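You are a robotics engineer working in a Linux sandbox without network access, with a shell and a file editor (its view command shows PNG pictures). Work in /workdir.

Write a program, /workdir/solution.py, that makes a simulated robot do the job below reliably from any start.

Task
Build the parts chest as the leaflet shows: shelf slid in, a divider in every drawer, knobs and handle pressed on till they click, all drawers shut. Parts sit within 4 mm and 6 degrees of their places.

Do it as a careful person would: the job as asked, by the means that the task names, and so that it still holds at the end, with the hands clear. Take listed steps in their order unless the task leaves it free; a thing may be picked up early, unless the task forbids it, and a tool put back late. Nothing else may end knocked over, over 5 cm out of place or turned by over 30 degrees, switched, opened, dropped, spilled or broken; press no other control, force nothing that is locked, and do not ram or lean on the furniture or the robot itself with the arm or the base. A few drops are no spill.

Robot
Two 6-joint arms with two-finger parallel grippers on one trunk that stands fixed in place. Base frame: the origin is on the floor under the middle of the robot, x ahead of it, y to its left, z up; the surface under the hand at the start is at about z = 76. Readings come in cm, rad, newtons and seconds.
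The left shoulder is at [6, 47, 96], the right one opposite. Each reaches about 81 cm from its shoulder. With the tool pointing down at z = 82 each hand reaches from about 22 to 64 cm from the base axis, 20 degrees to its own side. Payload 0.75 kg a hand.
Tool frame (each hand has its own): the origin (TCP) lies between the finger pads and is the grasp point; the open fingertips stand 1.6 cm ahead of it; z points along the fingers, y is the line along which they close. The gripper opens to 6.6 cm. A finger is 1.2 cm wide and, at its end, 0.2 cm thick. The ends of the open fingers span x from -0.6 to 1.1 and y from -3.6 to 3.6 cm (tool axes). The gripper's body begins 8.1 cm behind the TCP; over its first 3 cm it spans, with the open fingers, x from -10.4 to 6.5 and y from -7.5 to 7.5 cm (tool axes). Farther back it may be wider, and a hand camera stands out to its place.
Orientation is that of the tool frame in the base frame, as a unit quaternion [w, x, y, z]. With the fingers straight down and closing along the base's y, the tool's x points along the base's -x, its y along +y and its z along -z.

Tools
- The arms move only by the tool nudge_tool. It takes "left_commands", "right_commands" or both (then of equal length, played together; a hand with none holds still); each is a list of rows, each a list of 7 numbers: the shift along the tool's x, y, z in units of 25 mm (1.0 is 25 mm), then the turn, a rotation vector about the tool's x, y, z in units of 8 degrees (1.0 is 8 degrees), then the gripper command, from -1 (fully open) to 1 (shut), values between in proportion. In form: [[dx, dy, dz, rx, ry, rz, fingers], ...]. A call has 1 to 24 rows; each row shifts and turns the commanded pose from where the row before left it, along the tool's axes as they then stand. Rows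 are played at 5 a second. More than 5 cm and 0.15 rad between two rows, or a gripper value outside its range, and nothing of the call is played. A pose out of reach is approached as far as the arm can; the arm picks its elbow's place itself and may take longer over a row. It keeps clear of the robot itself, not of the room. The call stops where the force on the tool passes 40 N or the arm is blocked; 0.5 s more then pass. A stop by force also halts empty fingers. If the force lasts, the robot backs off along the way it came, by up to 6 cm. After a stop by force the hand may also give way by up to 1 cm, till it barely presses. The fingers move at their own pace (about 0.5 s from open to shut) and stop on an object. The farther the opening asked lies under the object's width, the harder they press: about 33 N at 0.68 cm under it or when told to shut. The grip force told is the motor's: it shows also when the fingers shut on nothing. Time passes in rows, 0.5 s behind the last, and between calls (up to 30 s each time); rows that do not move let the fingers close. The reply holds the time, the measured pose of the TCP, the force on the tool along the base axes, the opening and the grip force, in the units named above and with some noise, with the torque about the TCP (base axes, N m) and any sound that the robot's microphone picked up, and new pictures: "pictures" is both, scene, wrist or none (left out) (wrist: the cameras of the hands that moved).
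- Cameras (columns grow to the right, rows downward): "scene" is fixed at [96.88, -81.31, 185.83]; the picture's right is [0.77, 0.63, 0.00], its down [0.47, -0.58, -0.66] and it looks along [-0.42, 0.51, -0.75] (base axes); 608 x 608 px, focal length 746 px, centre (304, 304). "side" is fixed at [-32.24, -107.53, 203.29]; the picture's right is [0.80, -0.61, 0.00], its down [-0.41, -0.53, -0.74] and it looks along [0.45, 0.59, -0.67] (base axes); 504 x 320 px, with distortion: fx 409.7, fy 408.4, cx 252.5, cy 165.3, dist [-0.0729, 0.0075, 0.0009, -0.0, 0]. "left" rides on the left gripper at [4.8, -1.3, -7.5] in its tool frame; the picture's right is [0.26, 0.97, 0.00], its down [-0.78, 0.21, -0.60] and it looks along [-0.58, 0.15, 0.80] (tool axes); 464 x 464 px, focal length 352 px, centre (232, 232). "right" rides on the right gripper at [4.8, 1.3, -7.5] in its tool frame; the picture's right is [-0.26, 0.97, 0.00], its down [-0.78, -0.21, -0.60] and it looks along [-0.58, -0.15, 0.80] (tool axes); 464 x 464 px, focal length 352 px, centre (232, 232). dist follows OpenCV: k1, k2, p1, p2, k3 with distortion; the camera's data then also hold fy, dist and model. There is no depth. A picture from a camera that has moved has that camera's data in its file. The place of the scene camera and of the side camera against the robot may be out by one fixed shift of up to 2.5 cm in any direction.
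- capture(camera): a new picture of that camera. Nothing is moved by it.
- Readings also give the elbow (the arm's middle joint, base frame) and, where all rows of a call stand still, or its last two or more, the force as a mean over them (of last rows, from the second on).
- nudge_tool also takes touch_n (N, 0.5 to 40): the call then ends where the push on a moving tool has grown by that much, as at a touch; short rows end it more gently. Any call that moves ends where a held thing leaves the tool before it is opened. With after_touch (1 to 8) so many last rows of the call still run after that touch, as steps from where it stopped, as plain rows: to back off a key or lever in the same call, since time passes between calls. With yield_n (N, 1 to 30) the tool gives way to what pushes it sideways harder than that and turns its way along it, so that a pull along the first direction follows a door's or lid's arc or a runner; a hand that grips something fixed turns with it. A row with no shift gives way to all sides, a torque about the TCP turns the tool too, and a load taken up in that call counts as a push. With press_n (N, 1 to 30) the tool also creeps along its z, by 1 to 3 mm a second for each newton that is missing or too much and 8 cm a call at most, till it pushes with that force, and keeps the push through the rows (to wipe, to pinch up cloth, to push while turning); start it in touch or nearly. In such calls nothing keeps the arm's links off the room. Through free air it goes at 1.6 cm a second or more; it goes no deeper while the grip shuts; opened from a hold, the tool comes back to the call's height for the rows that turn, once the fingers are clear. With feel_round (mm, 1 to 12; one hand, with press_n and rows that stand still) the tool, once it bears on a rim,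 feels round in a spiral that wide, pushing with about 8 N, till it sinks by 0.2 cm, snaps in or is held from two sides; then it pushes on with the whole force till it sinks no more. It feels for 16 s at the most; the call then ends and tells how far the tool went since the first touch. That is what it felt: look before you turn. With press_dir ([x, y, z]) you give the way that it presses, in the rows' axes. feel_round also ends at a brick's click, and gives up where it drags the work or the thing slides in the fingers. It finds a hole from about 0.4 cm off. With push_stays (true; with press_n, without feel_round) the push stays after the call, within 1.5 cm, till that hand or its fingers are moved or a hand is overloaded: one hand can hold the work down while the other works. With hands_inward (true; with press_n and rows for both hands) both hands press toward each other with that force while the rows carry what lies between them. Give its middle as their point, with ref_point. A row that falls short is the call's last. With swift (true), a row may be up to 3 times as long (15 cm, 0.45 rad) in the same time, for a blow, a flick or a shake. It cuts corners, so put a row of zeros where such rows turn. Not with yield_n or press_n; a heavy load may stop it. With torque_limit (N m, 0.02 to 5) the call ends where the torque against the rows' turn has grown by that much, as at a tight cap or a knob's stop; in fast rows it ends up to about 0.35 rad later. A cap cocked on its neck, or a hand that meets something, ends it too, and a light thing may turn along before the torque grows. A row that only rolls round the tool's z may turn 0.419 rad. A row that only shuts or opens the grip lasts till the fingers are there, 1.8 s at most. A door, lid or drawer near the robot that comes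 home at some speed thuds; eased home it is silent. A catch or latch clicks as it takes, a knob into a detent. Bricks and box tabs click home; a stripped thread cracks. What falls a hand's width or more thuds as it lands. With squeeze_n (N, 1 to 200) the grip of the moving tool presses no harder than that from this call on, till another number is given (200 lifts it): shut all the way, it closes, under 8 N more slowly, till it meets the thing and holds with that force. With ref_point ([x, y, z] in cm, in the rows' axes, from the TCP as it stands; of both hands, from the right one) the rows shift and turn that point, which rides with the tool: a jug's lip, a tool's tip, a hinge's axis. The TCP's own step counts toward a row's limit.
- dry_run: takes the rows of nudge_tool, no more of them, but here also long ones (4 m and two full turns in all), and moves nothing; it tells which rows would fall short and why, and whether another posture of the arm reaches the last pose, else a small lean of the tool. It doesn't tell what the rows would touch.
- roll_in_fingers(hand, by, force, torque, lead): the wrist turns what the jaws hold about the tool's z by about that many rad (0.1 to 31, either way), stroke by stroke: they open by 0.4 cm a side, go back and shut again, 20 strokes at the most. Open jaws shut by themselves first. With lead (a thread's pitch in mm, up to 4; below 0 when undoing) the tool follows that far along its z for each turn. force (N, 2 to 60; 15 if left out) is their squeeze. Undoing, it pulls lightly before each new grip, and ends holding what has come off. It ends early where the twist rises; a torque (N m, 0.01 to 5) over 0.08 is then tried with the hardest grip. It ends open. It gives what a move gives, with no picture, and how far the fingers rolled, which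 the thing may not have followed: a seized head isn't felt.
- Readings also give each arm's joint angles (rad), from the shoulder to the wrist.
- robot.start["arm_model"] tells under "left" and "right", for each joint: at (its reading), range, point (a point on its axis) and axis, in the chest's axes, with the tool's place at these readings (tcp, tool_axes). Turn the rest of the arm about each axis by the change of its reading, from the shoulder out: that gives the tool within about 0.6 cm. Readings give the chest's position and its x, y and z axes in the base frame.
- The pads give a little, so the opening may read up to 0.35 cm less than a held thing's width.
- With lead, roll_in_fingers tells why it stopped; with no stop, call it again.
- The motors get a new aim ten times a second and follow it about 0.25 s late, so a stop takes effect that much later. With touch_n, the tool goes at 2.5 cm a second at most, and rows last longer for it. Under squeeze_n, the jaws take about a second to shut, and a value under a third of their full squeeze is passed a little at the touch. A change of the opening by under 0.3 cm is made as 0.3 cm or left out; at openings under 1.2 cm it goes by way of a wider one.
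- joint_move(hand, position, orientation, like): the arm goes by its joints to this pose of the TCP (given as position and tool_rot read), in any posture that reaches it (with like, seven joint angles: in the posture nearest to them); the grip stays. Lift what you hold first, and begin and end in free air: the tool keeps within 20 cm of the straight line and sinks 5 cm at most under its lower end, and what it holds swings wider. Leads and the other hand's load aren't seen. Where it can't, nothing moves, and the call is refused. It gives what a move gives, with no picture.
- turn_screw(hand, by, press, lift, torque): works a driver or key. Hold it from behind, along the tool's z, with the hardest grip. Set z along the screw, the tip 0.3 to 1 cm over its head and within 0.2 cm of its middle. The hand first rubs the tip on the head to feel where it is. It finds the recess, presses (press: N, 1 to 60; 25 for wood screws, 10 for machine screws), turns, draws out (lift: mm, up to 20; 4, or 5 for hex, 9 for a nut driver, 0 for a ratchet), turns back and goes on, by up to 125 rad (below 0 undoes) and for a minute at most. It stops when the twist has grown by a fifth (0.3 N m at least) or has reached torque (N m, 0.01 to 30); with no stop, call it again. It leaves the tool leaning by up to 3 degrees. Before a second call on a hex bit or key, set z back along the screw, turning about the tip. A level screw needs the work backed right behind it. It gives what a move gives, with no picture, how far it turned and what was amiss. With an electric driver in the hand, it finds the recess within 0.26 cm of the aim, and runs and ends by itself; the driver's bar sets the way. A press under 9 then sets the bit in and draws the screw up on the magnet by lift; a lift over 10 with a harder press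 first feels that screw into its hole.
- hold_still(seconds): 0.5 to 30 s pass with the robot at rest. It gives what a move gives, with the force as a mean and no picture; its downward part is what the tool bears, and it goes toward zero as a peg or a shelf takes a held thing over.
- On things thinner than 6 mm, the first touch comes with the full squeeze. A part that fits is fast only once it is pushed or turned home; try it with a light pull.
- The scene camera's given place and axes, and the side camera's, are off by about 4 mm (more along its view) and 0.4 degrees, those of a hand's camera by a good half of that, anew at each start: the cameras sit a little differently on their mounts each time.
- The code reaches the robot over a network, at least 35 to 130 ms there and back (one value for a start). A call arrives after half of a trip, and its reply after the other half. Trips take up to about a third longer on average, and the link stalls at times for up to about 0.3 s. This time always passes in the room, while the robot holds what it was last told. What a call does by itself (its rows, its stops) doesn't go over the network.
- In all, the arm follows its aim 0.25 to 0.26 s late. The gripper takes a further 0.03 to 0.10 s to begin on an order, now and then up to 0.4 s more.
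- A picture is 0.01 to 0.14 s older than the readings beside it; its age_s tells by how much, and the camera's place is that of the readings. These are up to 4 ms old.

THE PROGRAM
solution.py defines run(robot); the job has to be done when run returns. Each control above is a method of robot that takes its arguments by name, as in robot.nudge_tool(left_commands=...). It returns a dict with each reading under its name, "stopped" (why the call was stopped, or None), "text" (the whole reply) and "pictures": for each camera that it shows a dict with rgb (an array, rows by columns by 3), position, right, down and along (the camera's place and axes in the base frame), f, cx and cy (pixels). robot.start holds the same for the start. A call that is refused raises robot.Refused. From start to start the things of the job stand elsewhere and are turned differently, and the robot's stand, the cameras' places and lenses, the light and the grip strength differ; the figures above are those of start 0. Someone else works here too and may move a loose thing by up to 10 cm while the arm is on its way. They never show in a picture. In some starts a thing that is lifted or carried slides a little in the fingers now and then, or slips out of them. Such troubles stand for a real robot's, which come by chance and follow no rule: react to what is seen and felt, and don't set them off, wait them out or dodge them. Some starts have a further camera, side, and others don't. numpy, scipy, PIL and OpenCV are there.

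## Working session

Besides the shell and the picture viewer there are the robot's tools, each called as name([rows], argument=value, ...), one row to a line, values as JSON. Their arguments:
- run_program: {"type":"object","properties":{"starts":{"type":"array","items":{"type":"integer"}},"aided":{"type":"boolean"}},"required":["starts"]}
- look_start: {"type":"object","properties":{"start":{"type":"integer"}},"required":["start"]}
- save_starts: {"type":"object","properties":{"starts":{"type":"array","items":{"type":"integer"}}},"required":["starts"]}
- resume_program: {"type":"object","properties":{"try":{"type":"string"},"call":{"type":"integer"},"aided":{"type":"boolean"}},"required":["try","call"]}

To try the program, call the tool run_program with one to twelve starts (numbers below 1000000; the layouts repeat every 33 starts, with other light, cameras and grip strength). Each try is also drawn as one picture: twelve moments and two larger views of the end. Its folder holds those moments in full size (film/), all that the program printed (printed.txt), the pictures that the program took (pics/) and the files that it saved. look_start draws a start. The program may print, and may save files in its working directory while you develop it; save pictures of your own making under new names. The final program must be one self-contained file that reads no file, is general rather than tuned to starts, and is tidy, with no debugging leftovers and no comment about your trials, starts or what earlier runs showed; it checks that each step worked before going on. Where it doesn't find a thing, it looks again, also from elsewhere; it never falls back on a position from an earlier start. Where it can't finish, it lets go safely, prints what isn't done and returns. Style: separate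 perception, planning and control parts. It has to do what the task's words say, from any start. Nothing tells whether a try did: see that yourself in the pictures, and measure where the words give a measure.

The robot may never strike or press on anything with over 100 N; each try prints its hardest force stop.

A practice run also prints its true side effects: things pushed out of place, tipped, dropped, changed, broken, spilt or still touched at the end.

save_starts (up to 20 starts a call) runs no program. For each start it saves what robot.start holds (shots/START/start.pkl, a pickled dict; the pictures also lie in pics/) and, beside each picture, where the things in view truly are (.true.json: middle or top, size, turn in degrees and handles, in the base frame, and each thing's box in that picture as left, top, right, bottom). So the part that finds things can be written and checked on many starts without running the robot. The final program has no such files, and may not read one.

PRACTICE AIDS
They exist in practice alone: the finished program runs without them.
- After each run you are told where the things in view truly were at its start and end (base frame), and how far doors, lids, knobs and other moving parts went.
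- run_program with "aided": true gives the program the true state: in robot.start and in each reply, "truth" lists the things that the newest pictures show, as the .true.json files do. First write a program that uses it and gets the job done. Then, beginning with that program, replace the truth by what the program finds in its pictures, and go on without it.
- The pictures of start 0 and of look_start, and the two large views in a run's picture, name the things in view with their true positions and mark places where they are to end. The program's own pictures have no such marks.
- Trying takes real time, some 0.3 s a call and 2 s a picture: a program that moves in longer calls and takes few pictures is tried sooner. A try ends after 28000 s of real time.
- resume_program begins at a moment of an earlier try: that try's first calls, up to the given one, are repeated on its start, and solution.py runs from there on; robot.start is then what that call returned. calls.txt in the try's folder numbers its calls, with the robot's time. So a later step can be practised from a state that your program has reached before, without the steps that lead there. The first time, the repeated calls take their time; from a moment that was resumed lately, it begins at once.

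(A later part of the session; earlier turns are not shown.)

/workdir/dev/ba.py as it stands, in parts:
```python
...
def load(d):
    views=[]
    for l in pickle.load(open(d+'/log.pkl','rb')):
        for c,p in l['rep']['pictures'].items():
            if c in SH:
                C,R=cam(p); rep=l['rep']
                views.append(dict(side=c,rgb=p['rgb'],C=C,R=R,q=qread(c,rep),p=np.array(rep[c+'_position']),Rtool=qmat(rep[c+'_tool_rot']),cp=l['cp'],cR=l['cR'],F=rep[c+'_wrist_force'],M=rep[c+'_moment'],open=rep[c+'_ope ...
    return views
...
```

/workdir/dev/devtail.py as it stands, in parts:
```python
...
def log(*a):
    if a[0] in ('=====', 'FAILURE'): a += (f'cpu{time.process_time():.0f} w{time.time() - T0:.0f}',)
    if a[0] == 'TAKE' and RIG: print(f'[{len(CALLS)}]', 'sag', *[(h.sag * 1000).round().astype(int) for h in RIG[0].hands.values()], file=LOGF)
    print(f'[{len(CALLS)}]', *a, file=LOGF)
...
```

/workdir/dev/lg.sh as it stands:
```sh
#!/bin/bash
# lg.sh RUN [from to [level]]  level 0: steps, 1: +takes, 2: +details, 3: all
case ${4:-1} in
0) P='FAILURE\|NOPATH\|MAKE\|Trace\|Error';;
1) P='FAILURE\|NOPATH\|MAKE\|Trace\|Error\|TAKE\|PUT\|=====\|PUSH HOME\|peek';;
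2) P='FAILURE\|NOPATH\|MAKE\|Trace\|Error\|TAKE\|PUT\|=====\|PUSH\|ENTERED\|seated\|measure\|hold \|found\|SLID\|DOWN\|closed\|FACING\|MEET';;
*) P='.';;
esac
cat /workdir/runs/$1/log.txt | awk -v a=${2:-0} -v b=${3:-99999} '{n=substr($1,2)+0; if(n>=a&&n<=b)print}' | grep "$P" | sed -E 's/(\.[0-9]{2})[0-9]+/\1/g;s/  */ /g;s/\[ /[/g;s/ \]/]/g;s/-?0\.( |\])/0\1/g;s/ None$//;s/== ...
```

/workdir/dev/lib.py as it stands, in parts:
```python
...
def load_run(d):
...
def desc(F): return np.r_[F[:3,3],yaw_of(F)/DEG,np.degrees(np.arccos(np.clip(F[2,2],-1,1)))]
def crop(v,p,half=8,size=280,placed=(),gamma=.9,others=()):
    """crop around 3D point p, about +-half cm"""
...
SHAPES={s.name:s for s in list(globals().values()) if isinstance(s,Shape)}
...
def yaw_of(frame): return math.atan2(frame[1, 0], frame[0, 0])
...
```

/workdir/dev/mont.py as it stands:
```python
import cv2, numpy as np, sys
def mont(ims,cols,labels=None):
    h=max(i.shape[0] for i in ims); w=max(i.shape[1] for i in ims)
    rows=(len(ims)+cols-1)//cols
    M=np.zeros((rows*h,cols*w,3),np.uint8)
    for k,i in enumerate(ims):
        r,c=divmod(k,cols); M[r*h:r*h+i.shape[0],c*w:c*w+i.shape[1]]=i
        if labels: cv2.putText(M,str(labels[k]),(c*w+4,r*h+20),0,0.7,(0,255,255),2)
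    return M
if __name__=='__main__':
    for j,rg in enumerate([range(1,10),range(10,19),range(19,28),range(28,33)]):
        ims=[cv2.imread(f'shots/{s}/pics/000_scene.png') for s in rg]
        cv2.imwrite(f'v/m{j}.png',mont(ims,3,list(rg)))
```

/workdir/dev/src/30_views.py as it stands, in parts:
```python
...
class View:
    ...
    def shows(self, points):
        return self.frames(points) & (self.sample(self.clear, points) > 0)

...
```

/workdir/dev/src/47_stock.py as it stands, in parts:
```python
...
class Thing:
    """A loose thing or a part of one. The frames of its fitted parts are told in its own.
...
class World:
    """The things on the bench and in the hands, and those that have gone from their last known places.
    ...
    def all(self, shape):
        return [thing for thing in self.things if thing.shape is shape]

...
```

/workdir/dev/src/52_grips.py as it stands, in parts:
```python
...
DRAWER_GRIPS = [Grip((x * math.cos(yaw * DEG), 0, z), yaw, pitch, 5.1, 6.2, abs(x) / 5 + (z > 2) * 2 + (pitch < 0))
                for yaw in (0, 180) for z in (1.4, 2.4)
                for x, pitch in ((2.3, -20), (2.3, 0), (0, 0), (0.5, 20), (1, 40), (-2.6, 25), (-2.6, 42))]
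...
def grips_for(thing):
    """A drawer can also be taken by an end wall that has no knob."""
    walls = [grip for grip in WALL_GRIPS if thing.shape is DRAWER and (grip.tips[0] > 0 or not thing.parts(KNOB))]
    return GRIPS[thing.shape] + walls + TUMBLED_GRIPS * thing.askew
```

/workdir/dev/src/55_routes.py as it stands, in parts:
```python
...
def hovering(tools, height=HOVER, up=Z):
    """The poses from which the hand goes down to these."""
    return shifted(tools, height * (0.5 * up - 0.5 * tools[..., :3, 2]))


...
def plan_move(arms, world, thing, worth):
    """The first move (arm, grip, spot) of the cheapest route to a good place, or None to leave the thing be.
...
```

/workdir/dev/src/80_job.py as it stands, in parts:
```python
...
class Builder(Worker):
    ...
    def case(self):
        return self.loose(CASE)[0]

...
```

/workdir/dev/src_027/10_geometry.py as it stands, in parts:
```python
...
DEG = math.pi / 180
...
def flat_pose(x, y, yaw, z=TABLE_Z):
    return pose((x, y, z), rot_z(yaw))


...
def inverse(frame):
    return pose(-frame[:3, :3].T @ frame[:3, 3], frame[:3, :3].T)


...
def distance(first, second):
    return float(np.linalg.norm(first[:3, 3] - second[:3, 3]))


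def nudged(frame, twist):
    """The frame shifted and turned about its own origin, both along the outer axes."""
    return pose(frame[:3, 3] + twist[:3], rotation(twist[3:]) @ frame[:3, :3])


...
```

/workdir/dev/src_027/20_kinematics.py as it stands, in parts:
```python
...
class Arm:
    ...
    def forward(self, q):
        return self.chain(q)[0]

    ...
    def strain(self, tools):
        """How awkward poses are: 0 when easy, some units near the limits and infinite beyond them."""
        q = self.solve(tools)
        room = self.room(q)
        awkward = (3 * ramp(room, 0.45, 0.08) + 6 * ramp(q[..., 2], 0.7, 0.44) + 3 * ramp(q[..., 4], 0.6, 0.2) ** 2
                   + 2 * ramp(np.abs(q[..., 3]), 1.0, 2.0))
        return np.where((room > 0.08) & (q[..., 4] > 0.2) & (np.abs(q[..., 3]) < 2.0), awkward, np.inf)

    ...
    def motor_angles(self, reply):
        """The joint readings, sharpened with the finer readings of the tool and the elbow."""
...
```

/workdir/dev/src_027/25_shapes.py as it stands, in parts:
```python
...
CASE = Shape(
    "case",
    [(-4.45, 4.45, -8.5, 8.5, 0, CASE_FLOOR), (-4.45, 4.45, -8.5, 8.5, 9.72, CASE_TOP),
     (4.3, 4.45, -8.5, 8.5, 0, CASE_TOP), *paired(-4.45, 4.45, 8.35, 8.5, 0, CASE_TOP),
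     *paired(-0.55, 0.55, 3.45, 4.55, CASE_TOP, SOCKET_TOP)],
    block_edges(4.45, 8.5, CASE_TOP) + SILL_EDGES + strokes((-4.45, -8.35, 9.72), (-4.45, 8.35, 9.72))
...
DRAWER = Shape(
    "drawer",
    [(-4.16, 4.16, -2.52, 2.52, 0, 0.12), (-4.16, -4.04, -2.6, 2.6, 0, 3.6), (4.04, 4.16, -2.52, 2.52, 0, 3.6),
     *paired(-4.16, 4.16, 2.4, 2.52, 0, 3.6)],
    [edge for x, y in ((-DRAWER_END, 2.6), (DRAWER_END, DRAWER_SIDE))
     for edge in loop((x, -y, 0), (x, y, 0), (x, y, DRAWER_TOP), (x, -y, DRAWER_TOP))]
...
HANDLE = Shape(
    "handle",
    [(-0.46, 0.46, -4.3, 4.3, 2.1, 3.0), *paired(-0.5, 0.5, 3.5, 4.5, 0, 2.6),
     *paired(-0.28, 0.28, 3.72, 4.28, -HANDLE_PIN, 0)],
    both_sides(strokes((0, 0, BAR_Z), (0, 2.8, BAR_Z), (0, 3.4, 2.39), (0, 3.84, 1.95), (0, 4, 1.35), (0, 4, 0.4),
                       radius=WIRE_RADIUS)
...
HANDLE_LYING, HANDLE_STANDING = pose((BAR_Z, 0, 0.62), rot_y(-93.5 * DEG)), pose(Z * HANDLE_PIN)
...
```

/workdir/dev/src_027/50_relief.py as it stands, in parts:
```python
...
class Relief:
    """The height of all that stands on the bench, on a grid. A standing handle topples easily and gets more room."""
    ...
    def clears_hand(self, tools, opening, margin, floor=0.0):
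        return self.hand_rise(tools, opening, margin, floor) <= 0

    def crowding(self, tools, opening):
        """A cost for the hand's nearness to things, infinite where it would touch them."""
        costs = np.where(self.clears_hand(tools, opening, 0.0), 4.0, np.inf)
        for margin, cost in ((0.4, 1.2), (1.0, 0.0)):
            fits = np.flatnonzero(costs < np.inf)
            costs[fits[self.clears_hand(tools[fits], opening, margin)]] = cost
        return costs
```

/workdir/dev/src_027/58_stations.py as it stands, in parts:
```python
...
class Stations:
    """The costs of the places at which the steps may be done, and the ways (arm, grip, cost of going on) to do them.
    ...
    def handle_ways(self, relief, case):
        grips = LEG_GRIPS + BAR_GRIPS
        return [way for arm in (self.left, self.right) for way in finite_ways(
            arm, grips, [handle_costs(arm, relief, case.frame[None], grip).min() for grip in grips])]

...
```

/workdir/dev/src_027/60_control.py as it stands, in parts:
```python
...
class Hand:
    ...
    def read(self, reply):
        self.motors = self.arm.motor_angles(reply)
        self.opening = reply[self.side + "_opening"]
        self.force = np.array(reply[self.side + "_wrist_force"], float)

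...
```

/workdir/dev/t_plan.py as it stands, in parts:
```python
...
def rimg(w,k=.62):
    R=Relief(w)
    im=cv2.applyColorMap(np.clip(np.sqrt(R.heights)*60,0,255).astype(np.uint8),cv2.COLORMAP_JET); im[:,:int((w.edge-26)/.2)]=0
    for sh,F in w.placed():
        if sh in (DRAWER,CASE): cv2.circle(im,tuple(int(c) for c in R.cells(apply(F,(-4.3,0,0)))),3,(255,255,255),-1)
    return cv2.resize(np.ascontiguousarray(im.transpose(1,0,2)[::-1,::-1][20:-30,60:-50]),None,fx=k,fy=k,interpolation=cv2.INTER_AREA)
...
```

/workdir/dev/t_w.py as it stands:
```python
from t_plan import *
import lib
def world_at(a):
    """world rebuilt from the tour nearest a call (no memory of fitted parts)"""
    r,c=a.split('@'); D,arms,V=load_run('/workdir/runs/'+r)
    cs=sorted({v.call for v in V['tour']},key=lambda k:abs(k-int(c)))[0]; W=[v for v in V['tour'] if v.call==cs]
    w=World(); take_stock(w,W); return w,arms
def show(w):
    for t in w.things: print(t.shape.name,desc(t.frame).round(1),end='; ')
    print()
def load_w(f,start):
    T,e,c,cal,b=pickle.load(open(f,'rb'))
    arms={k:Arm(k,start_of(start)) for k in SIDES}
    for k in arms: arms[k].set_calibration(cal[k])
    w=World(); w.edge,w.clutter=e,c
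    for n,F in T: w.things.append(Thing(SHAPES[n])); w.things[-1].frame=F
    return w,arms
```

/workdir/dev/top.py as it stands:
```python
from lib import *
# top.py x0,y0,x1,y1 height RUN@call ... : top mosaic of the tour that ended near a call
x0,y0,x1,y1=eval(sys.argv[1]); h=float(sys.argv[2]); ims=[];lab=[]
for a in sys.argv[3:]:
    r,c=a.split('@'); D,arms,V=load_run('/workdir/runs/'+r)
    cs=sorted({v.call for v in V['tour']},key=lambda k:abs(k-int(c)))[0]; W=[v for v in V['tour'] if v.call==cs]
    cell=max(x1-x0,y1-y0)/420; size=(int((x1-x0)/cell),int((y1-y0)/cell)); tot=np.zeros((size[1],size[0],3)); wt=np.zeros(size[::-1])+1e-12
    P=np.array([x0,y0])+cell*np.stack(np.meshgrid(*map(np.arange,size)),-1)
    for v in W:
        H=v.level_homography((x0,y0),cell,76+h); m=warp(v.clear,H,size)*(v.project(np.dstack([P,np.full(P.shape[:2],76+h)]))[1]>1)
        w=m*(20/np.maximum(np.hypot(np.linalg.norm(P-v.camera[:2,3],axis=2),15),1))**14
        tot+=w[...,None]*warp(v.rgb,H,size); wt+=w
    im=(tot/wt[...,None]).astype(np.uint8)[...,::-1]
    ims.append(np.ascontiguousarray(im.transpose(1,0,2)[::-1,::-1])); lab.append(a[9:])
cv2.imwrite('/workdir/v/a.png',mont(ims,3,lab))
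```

View /workdir/v/a.png

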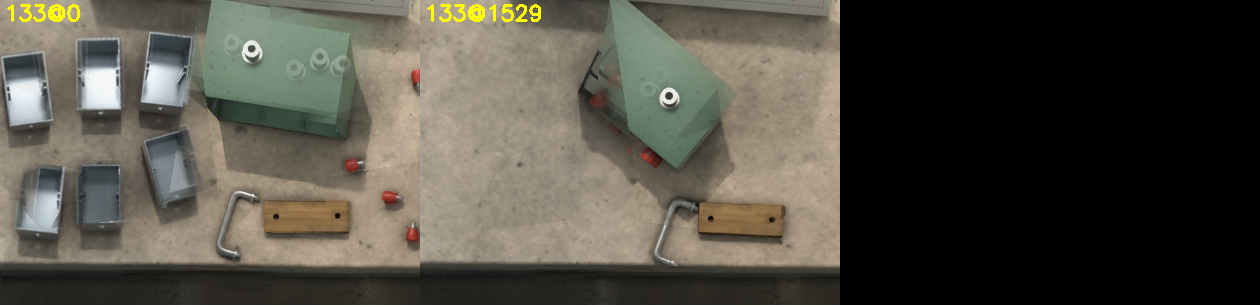

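```bash
cd /workdir/dev; W=160 ./lg.sh 027_start133 0 800 1 | grep -v "=" | head -70; python3 top.py 30,-30,70,25 0.6 027_start133@81 027_start133@753
```

```text
22 TAKE shelf right [-2.7 -2.79 0.61] 0 25 -8 [62.44 -43.04 77.57 -2.63 1.62]
83 PUSH HOME shelf right 0 36 0.0 0.0
91 PUSH HOME shelf right 0 36 0.0 0.0
92 MAKE ROOM for drawer drawer
92 TAKE drawer left [0.5 0 1.4] 0 20 0.0 [43.93 11.65 76. 0.08 0]
103 PUT drawer [43.9 30 76. -120 0]
110 TAKE drawer left [0.5 0 1.4] 0 20 0.0 [57.14 21.5 76. 7.89 0]
124 PUT drawer [41.9 10 76. -30 0]
132 TAKE divider right [0 0 2.1] -90 30 0.0 [52.71 -54.64 76.8 90.33 0]
172 TAKE drawer left [0 0 1.4] 0 0 0.0 [42.06 10.19 75.96 -30.72 0.04]
183 PUT drawer [53.9 30 76. 90 0]
191 MAKE ROOM for drawer drawer
191 TAKE drawer left [-2.6 0 1.4] 0 25 0.0 [47.61 2.89 76. 15.82 0]
201 PUT drawer [61.9 22. 76. -30 0]
209 TAKE drawer left [0.5 0 1.4] 0 20 0.0 [42.84 19.45 76. -6.15 0]
218 PUT drawer [43.9 2. 76. -60 0]
226 TAKE divider right [0 0 2.1] -90 15 0.0 [52.72 -48.23 76.8 90.14 0]
261 TAKE drawer left [0.5 0 1.4] 0 20 0.0 [44.2 1.89 76.01 -59.09 0.12]
276 PUT drawer [43.9 18. 76. -150 0]
283 TAKE drawer left [-0.5 0 1.4] 180 20 0.0 [43.73 29.92 76. -120.26 0]
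293 PUT drawer [43.9 2. 76. 150 0]
301 TAKE divider right [0 0 2.1] -90 15 0.0 [52.72 -51.42 76.8 90.67 0]
339 TAKE drawer left [-0.5 0 1.4] 180 20 0.0 [43.87 2.32 75.97 149.64 0.08]
350 PUT drawer [41.9 28. 76. 90 0]
358 TAKE drawer left [-2.6 0 1.4] 0 25 0.0 [62. 22. 76. -29.85 0]
372 PUT drawer [43.9 2. 76. -30 0]
380 TAKE divider right [0 0 2.1] -90 15 0.0 [52.62 -45.04 76.8 90.17 0]
416 TAKE drawer left [0.5 0 1.4] 0 20 0.0 [43.98 1.97 75.94 -28.94 0.1]
430 PUT drawer [43.9 40 76. 90 0]
438 TAKE drawer left [-2.6 0 1.4] 0 25 0.0 [58.73 11.71 76. 0.03 0]
447 PUT drawer [43.9 2. 76. -30 0]
455 TAKE divider right [0 0 2.1] -90 15 0.0 [52.66 -41.84 76.8 90.5 0]
488 TAKE drawer left [0.5 0 1.4] 0 20 0.0 [43.99 2.38 75.95 -29.08 0.12]
501 PUT drawer [51.9 46. 76. 120 0]
509 TAKE drawer left [-2.6 0 1.4] 0 42 0.0 [59.36 3.7 76. -6.78 0]
517 PUT drawer [43.9 6. 76. 0 0]
525 TAKE divider right [0 0 2.1] -90 30 0.0 [52.69 -38.75 76.8 89.41 0]
563 TAKE knob right [-0.95 0 -0.41] 0 22 0.0 [39.88 -29.19 76.8 -6.56 0]
578 TAKE drawer left [2.6 0 1.4] 180 42 0.0 [51.8 45.95 76. 119.6 0]
620 PUT drawer [49.9 50 76. 120 0]
628 TAKE knob right [-0.95 0 -0.41] 0 22 0.0 [43.87 -27.06 76.8 -97.31 0]
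646 TAKE drawer left [2.6 0 1.4] 180 42 0.0 [54.05 29.8 76. 89.48 0]
698 PUT drawer [49.9 28. 76. 90 0]
705 TAKE knob right [-0.95 0 -0.41] 0 22 0.0 [47.92 -31.19 76.8 170.33 0]
720 TAKE drawer left [2.6 0 1.4] 180 42 0.0 [43.83 17.74 76. -149.96 0]
721 FAILURE the drawer is not where it was fit_knob>take>close_on>measure cpu63 w871
724 PUT knob [47.9 -30 76.8 120 0]
765 TAKE knob right [-0.95 0 -0.41] 0 22 0.0 [48.13 -29.87 76.8 119.72 0]
777 TAKE drawer left [2.6 0 1.4] 180 42 0.0 [39.56 -3.53 76. 157.81 0]
```

View /workdir/v/a.png

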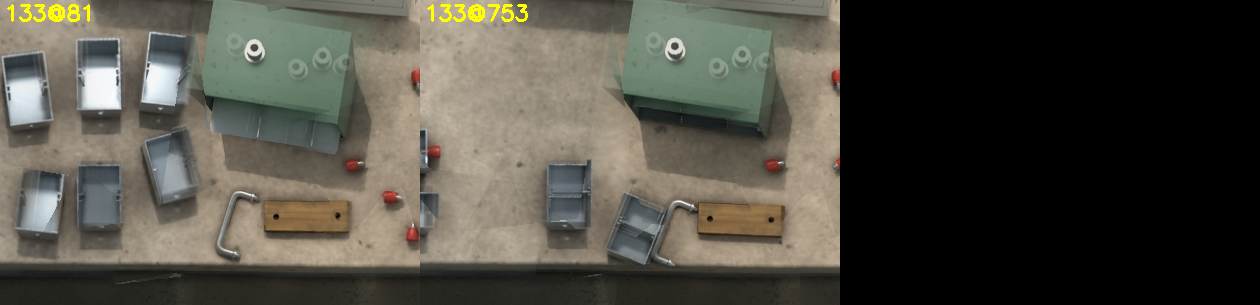

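```bash
cd /workdir/dev; cat > t_when.py <<'E'
from lib import *
# t_when.py RUN x,y,z a:b half : crops round a place in all saved views
D,arms,V=load_run('/workdir/runs/'+sys.argv[1]); p=np.array(eval(sys.argv[2]),float); a,b=map(int,sys.argv[3].split(':')); half=float(sys.argv[4])
L=sorted({(v.call,v.arm.side):v for t in V for v in V[t] if a<=v.call<=b and v.shows(p)}.values(),key=lambda v:v.call)
most=int(sys.argv[5]) if len(sys.argv)>5 else 24
L=[L[i] for i in sorted(set(np.linspace(0,len(L)-1,most).astype(int)))]
cv2.imwrite('../v/a.png',mont([crop(v,p,half,160) for v in L],8,[f'{v.call}{v.arm.side[0]}' for v in L]))
E
python3 t_when.py 027_start133 43.9,18,78 280:725 8 32
```

```text
(no output)
```

View /workdir/v/a.png

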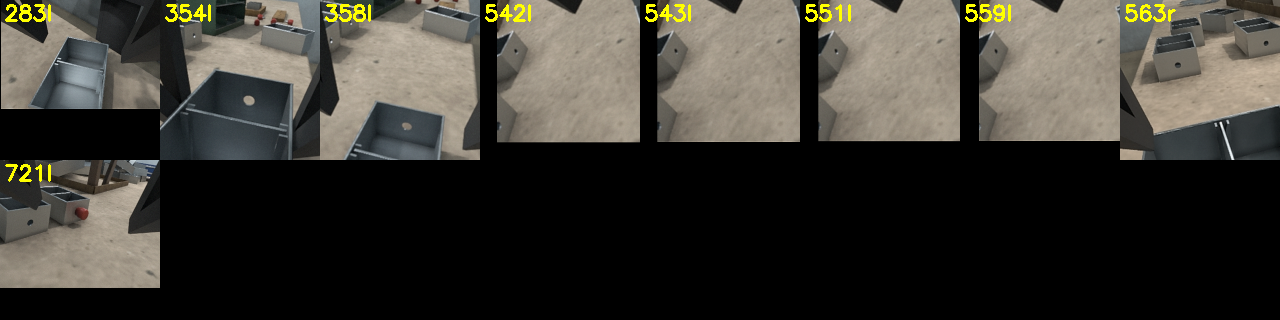

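```bash
cd /workdir/dev; W=200 ./lg.sh 027_start133 276 302 3 | grep -v "sag"; cat t_calls.py; python3 t_calls.py 027_start133 289:300; python3 fv2.py 027_start133 4 320 h@283:301 m@283:302 2>&1 | tail -3; cat fv2.py
```

```text
276 hold drawer [-0.04 -0.07 -0.06 -0.96 0 -0.09] 0.76 91 1
276 PUT drawer [43.9 18. 76. -150 0]
279 hold drawer [-0.03 -0.03 -0.02 -0.57 0.25 0.05] 0.8 90 1
283 measure drawer [43.83 17.74 76.04 -149.96 0.08] [0.06 0.06 0.04 -0.07 -0.04 0.13] 0.87 73
283 plan drawer inf 17.9 18.1 True 62
283 TAKE drawer left [-0.5 0 1.4] 180 20 0.0 [43.73 29.92 76. -120.26 0]
285 measure drawer [43.61 29.7 76.08 -120.22 0.02] [0.25 0.01 0.08 0.02 0 0.04] 0.93 42
287 measure drawer [43.71 29.83 76.05 -120.26 0.06] [-0.16 0.02 0.05 -0.03 -0.06 -0.05] 0.96 48
290 at grip [0.01 -0.01 0.02 -0.28 -0.16 -0.18]
291 closed 5.1
293 hold drawer [-0.03 0.03 -0.07 0.12 -0.36 -0.47] 0.89 57 1
293 PUT drawer [43.9 2. 76. 150 0]
297 hold drawer [-0.03 0.15 -1.78 2.46 0.28 0.89] 0.92 50 1
301 measure drawer [43.56 2.18 76.07 149.27 0.01] [0.31 -0.03 0.07 0 -0.01 -0.5] 0.99 39
301 TAKE divider right [0 0 2.1] -90 15 0.0 [52.72 -51.42 76.8 90.67 0]
from lib import *
D=pickle.load(open(sorted(glob.glob('/workdir/runs/'+sys.argv[1]+'*'))[0]+'/dump.pkl','rb'))
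for i in eval('np.r_['+sys.argv[2]+']'):
    if i>len(D['calls']): break
    n,kw,r=D['calls'][i-1]
    for s in SIDES:
        if s+'_commands' in kw: print(i,s[0],len(kw[s+'_commands']),r['clock'],r[s+'_position'],r[s+'_opening'],r[s+'_gripper_force'],r[s+'_wrist_force'],r['stopped'] or '',[l[:60] for l in r['text'].splitlines() if 'heard' in l] or '')
289 l 5 522.0 [43.9, 30.78, 79.29] 6.2 0.0 [1.2, -2.1, 1.4]  
290 l 1 522.8 [43.6, 30.97, 79.16] 6.2 0.2 [3.9, -3.6, -3.7]  
291 l 1 524.3 [43.55, 30.93, 79.17] 5.1 33.0 [4.6, -3.1, -0.6]  
292 l 3 525.4 [43.41, 30.9, 81.07] 5.1 33.2 [1.6, -1.8, -5.3]  
293 l 1 526.2 [43.41, 30.9, 81.09] 5.1 33.1 [2.5, -1.7, -4.4]  
294 l 2 527.5 [43.41, 31.13, 81.18] 5.1 33.2 [-3.4, 1.8, 1.5]  
295 l 19 531.9 [44.59, 3.2, 80.84] 5.1 32.6 [-5.9, 10.9, 3.8]  
296 l 2 532.8 [44.43, 2.96, 80.85] 5.1 33.0 [1.9, 0.2, -1.0]  
297 l 3 534.0 [44.42, 2.71, 80.85] 5.1 33.2 [2.5, -0.7, 7.6]  
298 l 2 535.2 [44.0, 2.85, 80.82] 5.1 33.4 [-4.6, 8.3, 1.4]  
299 l 2 536.2 [44.11, 2.77, 80.8] 5.1 32.8 [-6.1, 7.6, 4.7]  
from lib import *
# fv2.py run cols size tag@calls ... : whole pictures
D,arms,V=load_run('/workdir/runs/'+sys.argv[1]); ims=[];lab=[];seen=set()
for a in sys.argv[4:]:
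    t,c=a.split('@'); C=list(eval('np.r_['+c+']'))
    for tag,k,pl in D['fits']:
        v=V[tag][k]
        if tag in t.split(',') and v.call in C and v.at not in seen:
            seen.add(v.at); pl=[(SHAPES[n],f) for n,f in pl]
            ims.append(cv2.resize(flip(draw(v,pl,1,.7)),(int(sys.argv[3]),)*2,interpolation=cv2.INTER_AREA)); lab.append(f'{tag}{v.call}{v.arm.side[0]}')
cv2.imwrite('/workdir/v/a.png',mont(ims,int(sys.argv[2]),lab))
```

```bash
cd /workdir/dev; cat t_rows.py; python3 - <<'E'
from lib import *
D,arms,V=load_run('/workdir/runs/027_start133')
n,kw,r=D['calls'][294]; r0=D['calls'][293][2]; a=arms['left']
T=a.forward(a.motor_angles(r0)+a.offsets); g=[g for g in DRAWER_GRIPS if g.yaw==180 and g.pitch==20][0]
for row in kw['left_commands']:
    T=nudged(T,np.r_[T[:3,:3]@np.array(row[:3])*2.5,T[:3,:3]@np.array(row[3:6])*8*DEG]); print(desc(T@inverse(g.pose)))
E
python3 fv2.py 027_start133 4 320 h,m@283:302
```

```text
from lib import *
D=pickle.load(open(sorted(glob.glob('/workdir/runs/'+sys.argv[1]+'*'))[0]+'/dump.pkl','rb'))
for i in eval('np.r_['+sys.argv[2]+']'):
    n,kw,r=D['calls'][i-1]
    for s in SIDES:
        if s+'_commands' in kw: print(i,s, [(round(np.linalg.norm(x[:3])*2.5,1), round(np.linalg.norm(x[3:6])*8)) for x in kw[s+'_commands']])
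[  43.53   29.02   79.5  -125.95    0.86]
[  43.39   28.31   80.21 -131.91    0.92]
[  43.25   27.59   80.91 -137.88    0.98]
[  43.01   26.78   81.57 -143.58    0.92]
[  42.87   26.07   82.27 -149.56    0.96]
[  42.87   26.07   82.27 -149.56    0.96]
[  42.89   23.87   81.59 -156.24    0.25]
[  42.91   21.67   81.64 -162.91    0.33]
[  42.94   19.47   81.69 -169.59    0.4 ]
[  42.96   17.26   81.74 -176.27    0.46]
[ 42.97  15.05  81.78 177.03   0.5 ]
[ 42.99  12.84  81.83 170.34   0.53]
[ 42.96  10.7   81.85 163.68   0.47]
[ 42.97   8.48  81.9  156.96   0.47]
[ 42.97   6.26  81.95 150.24   0.46]
[ 42.97   6.26  81.95 150.24   0.46]
[ 43.58   4.29  80.29 150.48   0.78]
[ 44.09   2.24  78.61 150.5    0.82]
[ 44.09   2.24  78.61 150.5    0.82]
```

View /workdir/v/a.png

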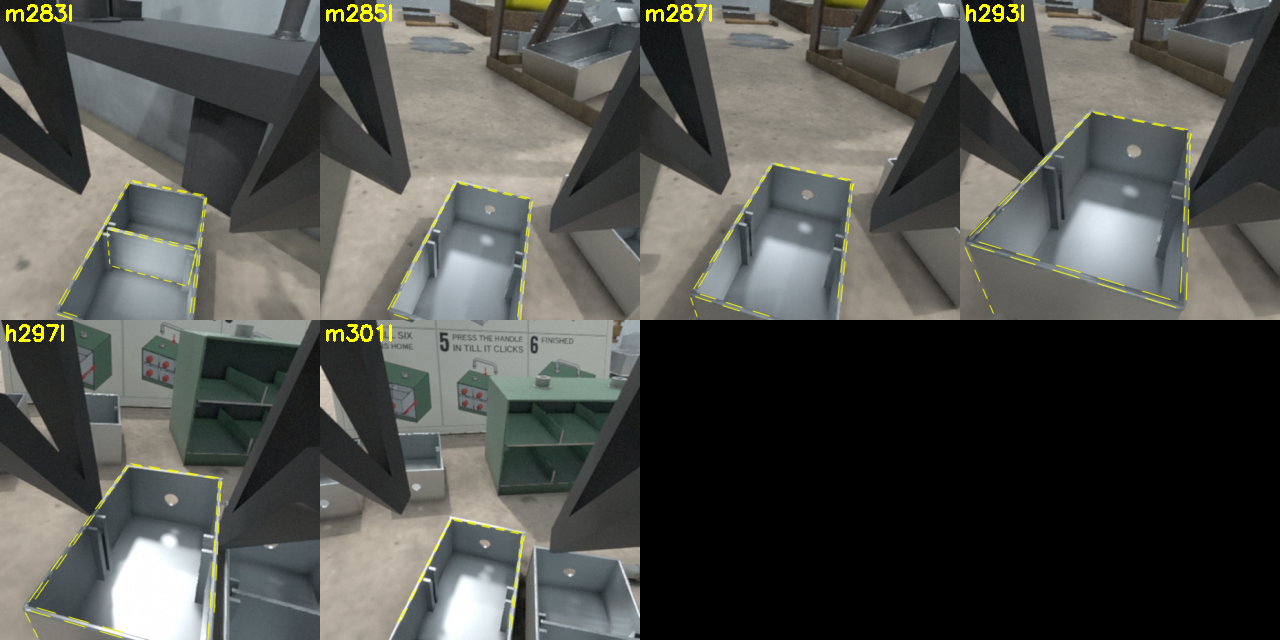

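```bash
cd /workdir/dev; cat >> t_w.py <<'E'
def end_world(r,call):
    """world from end.pkl, with the case's parts fitted"""
    w0,arms=world_at(f'{r}@{call}'); w=World(); w.edge,w.clutter=w0.edge,w0.clutter
    for n,F in pickle.load(open(f'/workdir/runs/{r}/end.pkl','rb')):
        t=Thing(SHAPES[n]); t.frame=F
        hosts=[h for h in w.things if h.shape is CASE and n in('shelf','drawer','handle') and distance(h.frame,F)<12]
        if hosts and (F[2,3]>77): t.frame=t.seat=inverse(hosts[0].frame)@F; t.home=True; hosts[0].fitted.append(t); last=(t,F)
        elif n in('divider','knob') and last and distance(last[1],F)<5.2 and last[0].shape is DRAWER: t.frame=t.seat=inverse(last[1])@F; t.home=True; last[0].fitted.append(t)
        else: w.things.append(t); last=(t,F)
    return w,arms
E
python3 - <<'E'
from t_w import *
import lib
lib.log=lambda *a:None
w,arms=end_world('027_start133',0); case=w.all(CASE)[0]; case.fitted=[p for p in case.fitted if p.shape is not HANDLE]
h=Thing(HANDLE); h.frame=flat_pose(0,0,0)@HANDLE_LYING
E_=flat_pose(0,0,(68.71-yaw_of(h.frame)/DEG)*DEG)@HANDLE_LYING; E_[:2,3]=(39.08,-9.5); h.frame=E_; w.things.append(h); show(w); print(w.edge)
S=Stations(w,arms['left'],arms['right']); R=Relief(w,h)
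print([(a.side,g.tips,g.yaw,g.pitch,round(c,1)) for a,g,c in S.handle_ways(R,case)])
for a in arms.values():
  for g in grips_for(h):
    T=(h.frame@g.approach)[None]
    print(a.side,g.tips,g.yaw,g.pitch,a.strain(T),a.strain(hovering(T)),R.crowding(T,g.opening),R.clears_hand(hovering(T),g.opening,.4)) if a.strain(T)<99 else 0
lib.log=print
try: print(plan_move(list(arms.values()),w,h,functools.partial(readiness,S.handle_ways(R,case))))
except NoWay as e: print(e)
cv2.imwrite('../v/a.png',rimg(w,1))
E
```

```text
leaflet [69.4 -7.6 76.  -4.5 22. ]; case [ 56.5  -5.5  75.9 -39.9   0.2]; long strip [ 42.9 -43.8  76.   -0.5   0. ]; rack [ 53.  -46.4  76.    0.7   0. ]; short strip [ 41.2 -15.3  76.   -3.    0. ]; rest [ 61.9 -43.1  76.   -2.7   0. ]; handle [39.1 -9.5 76.6 68.7 93.5]; 
34.9
[('left', array([1.75, 4.  , 0.26]), 180, -25.0, np.float64(7.2)), ('right', array([0.  , 0.  , 1.65]), -90, 30, np.float64(0.5)), ('right', array([0.  , 0.  , 1.65]), 90, 30, np.float64(0.5))]
left [ 1.69 -4.    0.18] 0 15.0 [2.94] [2.41] [0.] [ True]
left [ 1.75 -4.    0.26] 0 25.0 [2.23] [1.64] [0.] [ True]
left [ 1.69 -4.    0.18] 180 -15.0 [2.74] [2.21] [0.] [ True]
left [ 1.75 -4.    0.26] 180 -25.0 [2.13] [1.54] [0.] [ True]
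left [ 0.   -1.8   0.22] 90 20 [2.32] [1.71] [0.] [ True]
left [ 0.   -1.8   0.37] 90 40 [1.38] [0.69] [0.] [ True]
left [0.   0.   0.22] 90 20 [2.92] [2.29] [1.2] [ True]
left [0.   0.   0.37] 90 40 [1.72] [1.01] [0.] [ True]
left [0.   1.8  0.37] 90 40 [2.09] [1.37] [4.] [ True]
left [ 1.72 -4.    0.22] 0 20 [2.52] [1.96] [0.] [ True]
left [ 1.82 -4.    0.37] 0 40 [1.87] [1.23] [0.] [ True]
right [ 1.69 -4.    0.18] 180 -15.0 [1.71] [1.41] [0.] [ True]
right [1.69 4.   0.18] 0 15.0 [2.3] [2.13] [inf] [ True]
right [1.69 4.   0.18] 180 -15.0 [2.63] [2.42] [inf] [ True]
right [ 0.   -1.8   0.05] -90 0 [0.55] [0.06] [0.] [ True]
right [ 0.   -1.8   0.22] -90 20 [1.42] [1.04] [inf] [False]
right [ 0.   -1.8   0.37] -90 40 [2.99] [2.77] [inf] [False]
right [ 0.   -1.8   0.05] 90 0 [0.62] [0.13] [1.2] [ True]
right [ 0.   -1.8   0.22] 90 20 [0.33] [0.] [0.] [ True]
right [ 0.   -1.8   0.37] 90 40 [0.76] [0.23] [0.] [ True]
right [0.   0.   0.05] -90 0 [0.7] [0.22] [1.2] [ True]
right [0.   0.   0.22] -90 20 [1.66] [1.3] [inf] [False]
right [0.   0.   0.05] 90 0 [0.77] [0.29] [1.2] [ True]
right [0.   0.   0.22] 90 20 [0.41] [0.] [1.2] [ True]
right [0.   0.   0.37] 90 40 [0.78] [0.24] [0.] [ True]
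right [0.   1.8  0.05] -90 0 [0.86] [0.39] [inf] [ True]
right [0.   1.8  0.22] -90 20 [1.93] [1.59] [inf] [False]
right [0.   1.8  0.05] 90 0 [0.94] [0.47] [4.] [ True]
right [0.   1.8  0.22] 90 20 [0.51] [0.] [4.] [ True]
right [0.   1.8  0.37] 90 40 [0.82] [0.27] [4.] [ True]
right [ 1.6  -4.    0.05] 0 0 [2.91] [2.91] [0.] [ True]
right [ 1.6  -4.    0.05] 180 0 [0.14] [0.] [0.] [ True]
right [ 1.48 -4.    0.22] 180 20 [0.3] [0.06] [0.] [ True]
right [ 1.38 -4.    0.37] 180 40 [4.21] [3.84] [0.] [ True]
right [1.6  4.   0.05] 0 0 [1.7] [1.7] [inf] [False]
right [1.6  4.   0.05] 180 0 [0.83] [0.35] [inf] [False]
right [1.48 4.   0.22] 180 20 [0.01] [0.] [inf] [ True]
right [1.38 4.   0.37] 180 40 [2.18] [1.72] [inf] [ True]
plan handle inf 19.8 19.8 True 150
(<lib.Arm object at 0x7f24ae45c1a0>, <lib.Grip object at 0x7f24ae4034d0>, array([[ 0.  ,  1.  ,  0.  , 43.9 ],
       [ 0.06, -0.  ,  1.  , 19.45],
       [ 1.  ,  0.  , -0.06, 76.62],
       [ 0.  ,  0.  ,  0.  ,  1.  ]]))
```

```bash
cd /workdir/dev; python3 - <<'E'
import glob,re,numpy as np
np.set_printoptions(precision=1,suppress=True,linewidth=200)
for d in sorted(glob.glob('../runs/02[457]_start*')):
    L=open(d+'/log.txt').read().splitlines(); on=False; P=[]; last=None
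    for l in L:
        if 'pushing a drawer home' in l: on=True; k=0
        if 'fitting a' in l: on=False
        if on and 'measure case' in l:
            v=np.array(re.search(r'\[([^\]]*)\] \[',l.split('case',1)[1]).group(1).split(),float); P.append(v[[0,1,3]])
    if P: P=np.array(P); print(d[-8:],P[0],'dxy',(P[-1]-P[0])[:2],'yaw',P[:,2]-P[0,2])
E
```

```text
_start35 [52.9  6.2  0.3] dxy [ 0.6 -0.1] yaw [ 0.   0.2  0.   0.1 -1.1 -1.2 -1.3 -0.9 -1.2 -1.2 -1.2 -1.7 -1.3 -1.4 -1.7 -1.4 -1.5 -1.3]
_start42 [ 46.3   2.  -14.3] dxy [ 2.8 -1. ] yaw [ 0.   0.5  0.1 -0.3 -1.6 -2.  -1.8 -1.7 -1.1 -1.4 -6.6 -7.2 -7.3 -7.2 -6.9 -8.1 -8.1 -7.7 -7.7 -7.6]
_start44 [51.7  4.4  2.2] dxy [0.4 0.1] yaw [ 0.   0.2  1.   0.5  0.7 -0.5  0.7  1.1  1.1  1.1  0.9  1.4  0.9  1.   0.9  1.   0.9  0.9  0.9]
_start47 [54.4  2.  -8.4] dxy [ 2.1 -0.4] yaw [ 0.   0.2  1.2  1.   1.   0.1 -1.4 -1.7  0.1  0.  -0.1 -0.5 -1.8 -0.6 -0.7 -0.9 -1.8 -1.2 -0.8]
_start48 [52.3  6.2  4.3] dxy [ 1.1 -0.3] yaw [ 0.  -0.5 -0.1 -0.3 -2.4 -3.4 -2.8 -2.8 -2.6 -2.8 -3.1 -3.3 -3.2 -3.  -3.2 -3.3 -3.1 -3.4]
_start50 [53.2  5.6  1.7] dxy [ 2.4 -0.2] yaw [ 0.   0.6  0.4  0.3 -4.2 -4.  -3.3 -3.4 -3.2 -3.3 -7.8 -7.6 -6.7 -7.  -7.5 -7.2 -7.1 -7.2]
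_start63 [55.5  6.   0.5] dxy [ 2.4 -0.5] yaw [ 0.   0.6  0.7  0.3 -2.6 -3.5 -3.1 -3.3 -0.  -0.3 -0.9 -1.4 -1.5 -1.5 -1.4 -1.6 -1.5 -1.6]
start102 [52.9 13.8 -0.8] dxy [ 1.4 -0.2] yaw [ 0.   0.7  0.8  0.5  0.4 -0.5 -0.2  0.1  0.1 -0.1 -3.  -3.7 -3.5 -3.5 -3.5 -3.7 -3.5 -3.7]
start105 [ 54.7   2.  -10.8] dxy [ 3.8 -1.3] yaw [0.  0.5 3.1 2.6 1.8 0.5 2.1 2.4 3.9 3.8 2.5 1.4]
start109 [51.9  3.8 -0.4] dxy [ 2.  -0.5] yaw [ 0.   0.2  0.9  0.6 -2.  -2.8 -2.8 -2.9 -2.4 -2.8 -2.8 -3.6 -3.3 -3.  -3.1 -3.4 -3.  -3.2]
start112 [ 46.3   1.6 -13.4] dxy [ 2.6 -1.2] yaw [ 0.   0.7  3.6  3.2  3.4  2.2  2.7  2.4  3.2  3.3 -1.2 -1.5 -1.3 -1.4 -1.5 -2.  -1.4 -1.4]
start119 [55.3  5.9  2.1] dxy [ 2.8 -0.5] yaw [ 0.   0.4  0.9  0.7 -3.5 -4.2 -2.3 -2.  -2.7 -2.7 -3.6 -3.6]
start122 [51.1  8.   0.8] dxy [ 1.6 -0.4] yaw [ 0.   0.7  1.1  0.7 -0.  -1.   0.5  0.2  3.   3.2  1.8  1.4  1.8  1.7  2.   1.8  1.7  1.8  1.8]
start133 [ 52.5  -2.2 -29.9] dxy [ 4.  -3.3] yaw [  0.    0.9   1.1   0.8  -4.5  -5.8  -4.   -3.4  -3.5  -3.7  -8.2  -9.3  -9.7  -8.9  -9.1  -9.   -9.7  -9.7  -9.9 -10.1]
start139 [43.2  9.9 16. ] dxy [0.9 0.1] yaw [ 0.   0.5  0.  -0.1 -0.3 -0.5 -0.4 -0.3  0.8  0.9 -0.2 -0.5 -0.5 -0.3 -0.4 -0.6 -0.2 -0.4]
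start144 [ 56.7  -2.1 -24.9] dxy [ 3.1 -2.1] yaw [ 0.   0.7  0.4  0.4 -0.4 -1.7 -1.5 -0.9 -0.7 -1.1 -3.9 -4.5 -4.3 -3.6 -3.9 -3.8 -3.6 -2.1 -1.4 -1.3 -1.5]
start148 [ 56.3  -2.  -28.8] dxy [ 0.1 -0.1] yaw [0.  0.8]
start151 [52.1  7.9  2.4] dxy [0.5 0. ] yaw [ 0.  -0.3 -0.3 -0.4 -0.6 -0.9 -0.6 -0.6 -0.8 -0.8 -2.  -2.6 -2.4 -2.5 -2.7 -2.3 -2.3 -2.8]
start154 [45.1  4.   8. ] dxy [ 1.  -0.2] yaw [ 0.   0.6  2.1  1.8  1.4  1.4  0.8  0.3  1.2  1.3 -1.4 -1.4 -2.4 -1.5 -1.8 -2.4 -1.1 -1.1]
start156 [ 54.   -2.  -30.1] dxy [ 1.9 -1.2] yaw [0.  1.7 1.7 1.3 0.7 0.1 0.2 0.8 1.6 1.6 0.6 0.1 0.6 0.3 0.1 0.3 0.4 0.5]
```

```bash
cd /workdir/dev; grep -n "fitting a drawer" ../runs/027_start133/log.txt | cut -c1-60; W=170 ./lg.sh 027_start133 1300 1400 3 | grep "TAKE\|ENTERED\|SLID\|sighting case\|steer\|SIGHT\|pushed\|measure case\|seated" | sed -n 18,75p
```

```text
1023:[1168] ===== fitting a drawer cpu94 w1424
1036:[1194] ===== fitting a drawer cpu95 w1453
1072:[1232] ===== fitting a drawer cpu99 w1499
1108:[1271] ===== fitting a drawer cpu103 w1547
1174:[1348] ===== fitting a drawer cpu110 w1641
1225:[1405] ===== fitting a drawer cpu116 w1709
1261:[1436] ===== fitting a drawer cpu119 w1748
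1327 SIGHT drawer lead [-9.32 0.02 0.46] rot [0.02 -0.22 0.05] ERR [-0.22 0.16 0.11]
1333 steer [-0.07 0.01 0]
1335 sighting case left [-0.01 -0.03 0.01 0.11 -0.27 -0.65] 0.96 60
1335 SIGHT drawer lead [-7.56 -0.08 0.21] rot [-0.29 -1.15 0.16] ERR [-0.16 0.02 0.08]
1335 ENTERED 1.05 of 1.1 [-0.08 0.29]
1337 sighting case left [-0.18 0.05 0.06 -0.16 -0.34 -0.63] 0.89 65
1337 SIGHT drawer lead [-2.58 -0.2 0.19] rot [-0.18 -0.22 0.38] ERR [-0.06 -0.18 0.14]
1337 SLID [-2.58 -0.2 0.19] -2.75
1342 measure case [54.41 -3.81 75.91 -34.41 0.51] [0.12 -0.04 -0.09 0.03 0.22 -0.09] 0.92 104
1342 seated drawer [-2.56 -0.19 0.02 0 0 0.16] 0.9 99 [-2.39 -0.07 0.04]
1346 pushed [0.23 -0.17 0.17 0.08 0.2 -0.03]
1348 measure case [54.72 -3.97 75.9 -35.65 0.49] [0.35 0.04 -0.11 0.13 0.3 -1.24] 0.95 116
1348 seated drawer [-0.15 -0.06 0.08 0 0 0] 0.86 70 [0.02 0 0.04]
1348 TAKE drawer left [-2.6 0 1.4] 0 25 0.0 [49.8 50.07 76. 120.39 0]
1367 sighting case left [-0.06 0.14 -0.02 0.67 0.32 0.75] 0.93 72
1367 SIGHT drawer lead [-10.17 0.21 0.37] rot [-0.14 -1.11 -0.48] ERR [-0.32 0.12 0.1]
1372 steer [-0.06 -0.04 0.03]
1373 sighting case left [0.11 -0.07 -0.02 -0.21 -0.04 0.28] 0.87 69
1373 SIGHT drawer lead [-9.5 0.02 0.3] rot [-0.02 0.01 0.05] ERR [-0.43 0.16 0.11]
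1376 steer [0 0.06 -0.02]
1378 sighting case left [0.4 -0.13 -0.02 -0.17 0.05 1.69] 0.95 64
1378 SIGHT drawer lead [-8.54 -0.09 0.09] rot [0.1 0.22 -1.66] ERR [-0.3 0.12 0.12]
1378 ENTERED 0.07 of 0.9 [-0.09 -0.15]
1380 sighting case left [0.02 0.06 -0.03 -0.03 -0.03 0.2] 0.89 64
1380 SIGHT drawer lead [-9.71 -0.19 0.08] rot [0.48 -0.28 -0.16] ERR [-0.28 0.11 0.07]
1386 steer [0.02 0.07 0.05]
1387 sighting case left [0.05 -0.01 0.02 0.05 -0.04 0.26] 0.88 71
1387 SIGHT drawer lead [-9.43 0.08 0.27] rot [-0.01 0 -0.25] ERR [-0.34 0.17 0.08]
1390 steer [-0.02 0.05 -0.03]
1392 sighting case left [-0.09 -0.07 0 -0.16 0.14 -0.49] 0.93 65
1392 SIGHT drawer lead [-7.65 -0.12 0.33] rot [-0.19 0.19 0.29] ERR [-0.25 0.12 0.06]
1392 ENTERED 0.96 of 0.9 [-0.12 0.09]
1394 sighting case left [0.01 -0.08 -0.05 -0.37 0.17 -0.34] 0.88 78
1394 SIGHT drawer lead [-2.48 -0.09 0.14] rot [0.02 0.35 0.39] ERR [-0.28 0 0.07]
1394 SLID [-2.48 -0.09 0.14] -2.67
1399 measure case [54.9 -4.23 75.93 -33.87 0.33] [-0.06 0.01 0.01 -0.08 -0.13 -0.4] 0.94 134
1399 seated drawer [-2.3 -0.05 0.01 0.01 0 1.04] 0.86 83 [-2.34 0.01 0.09]
```

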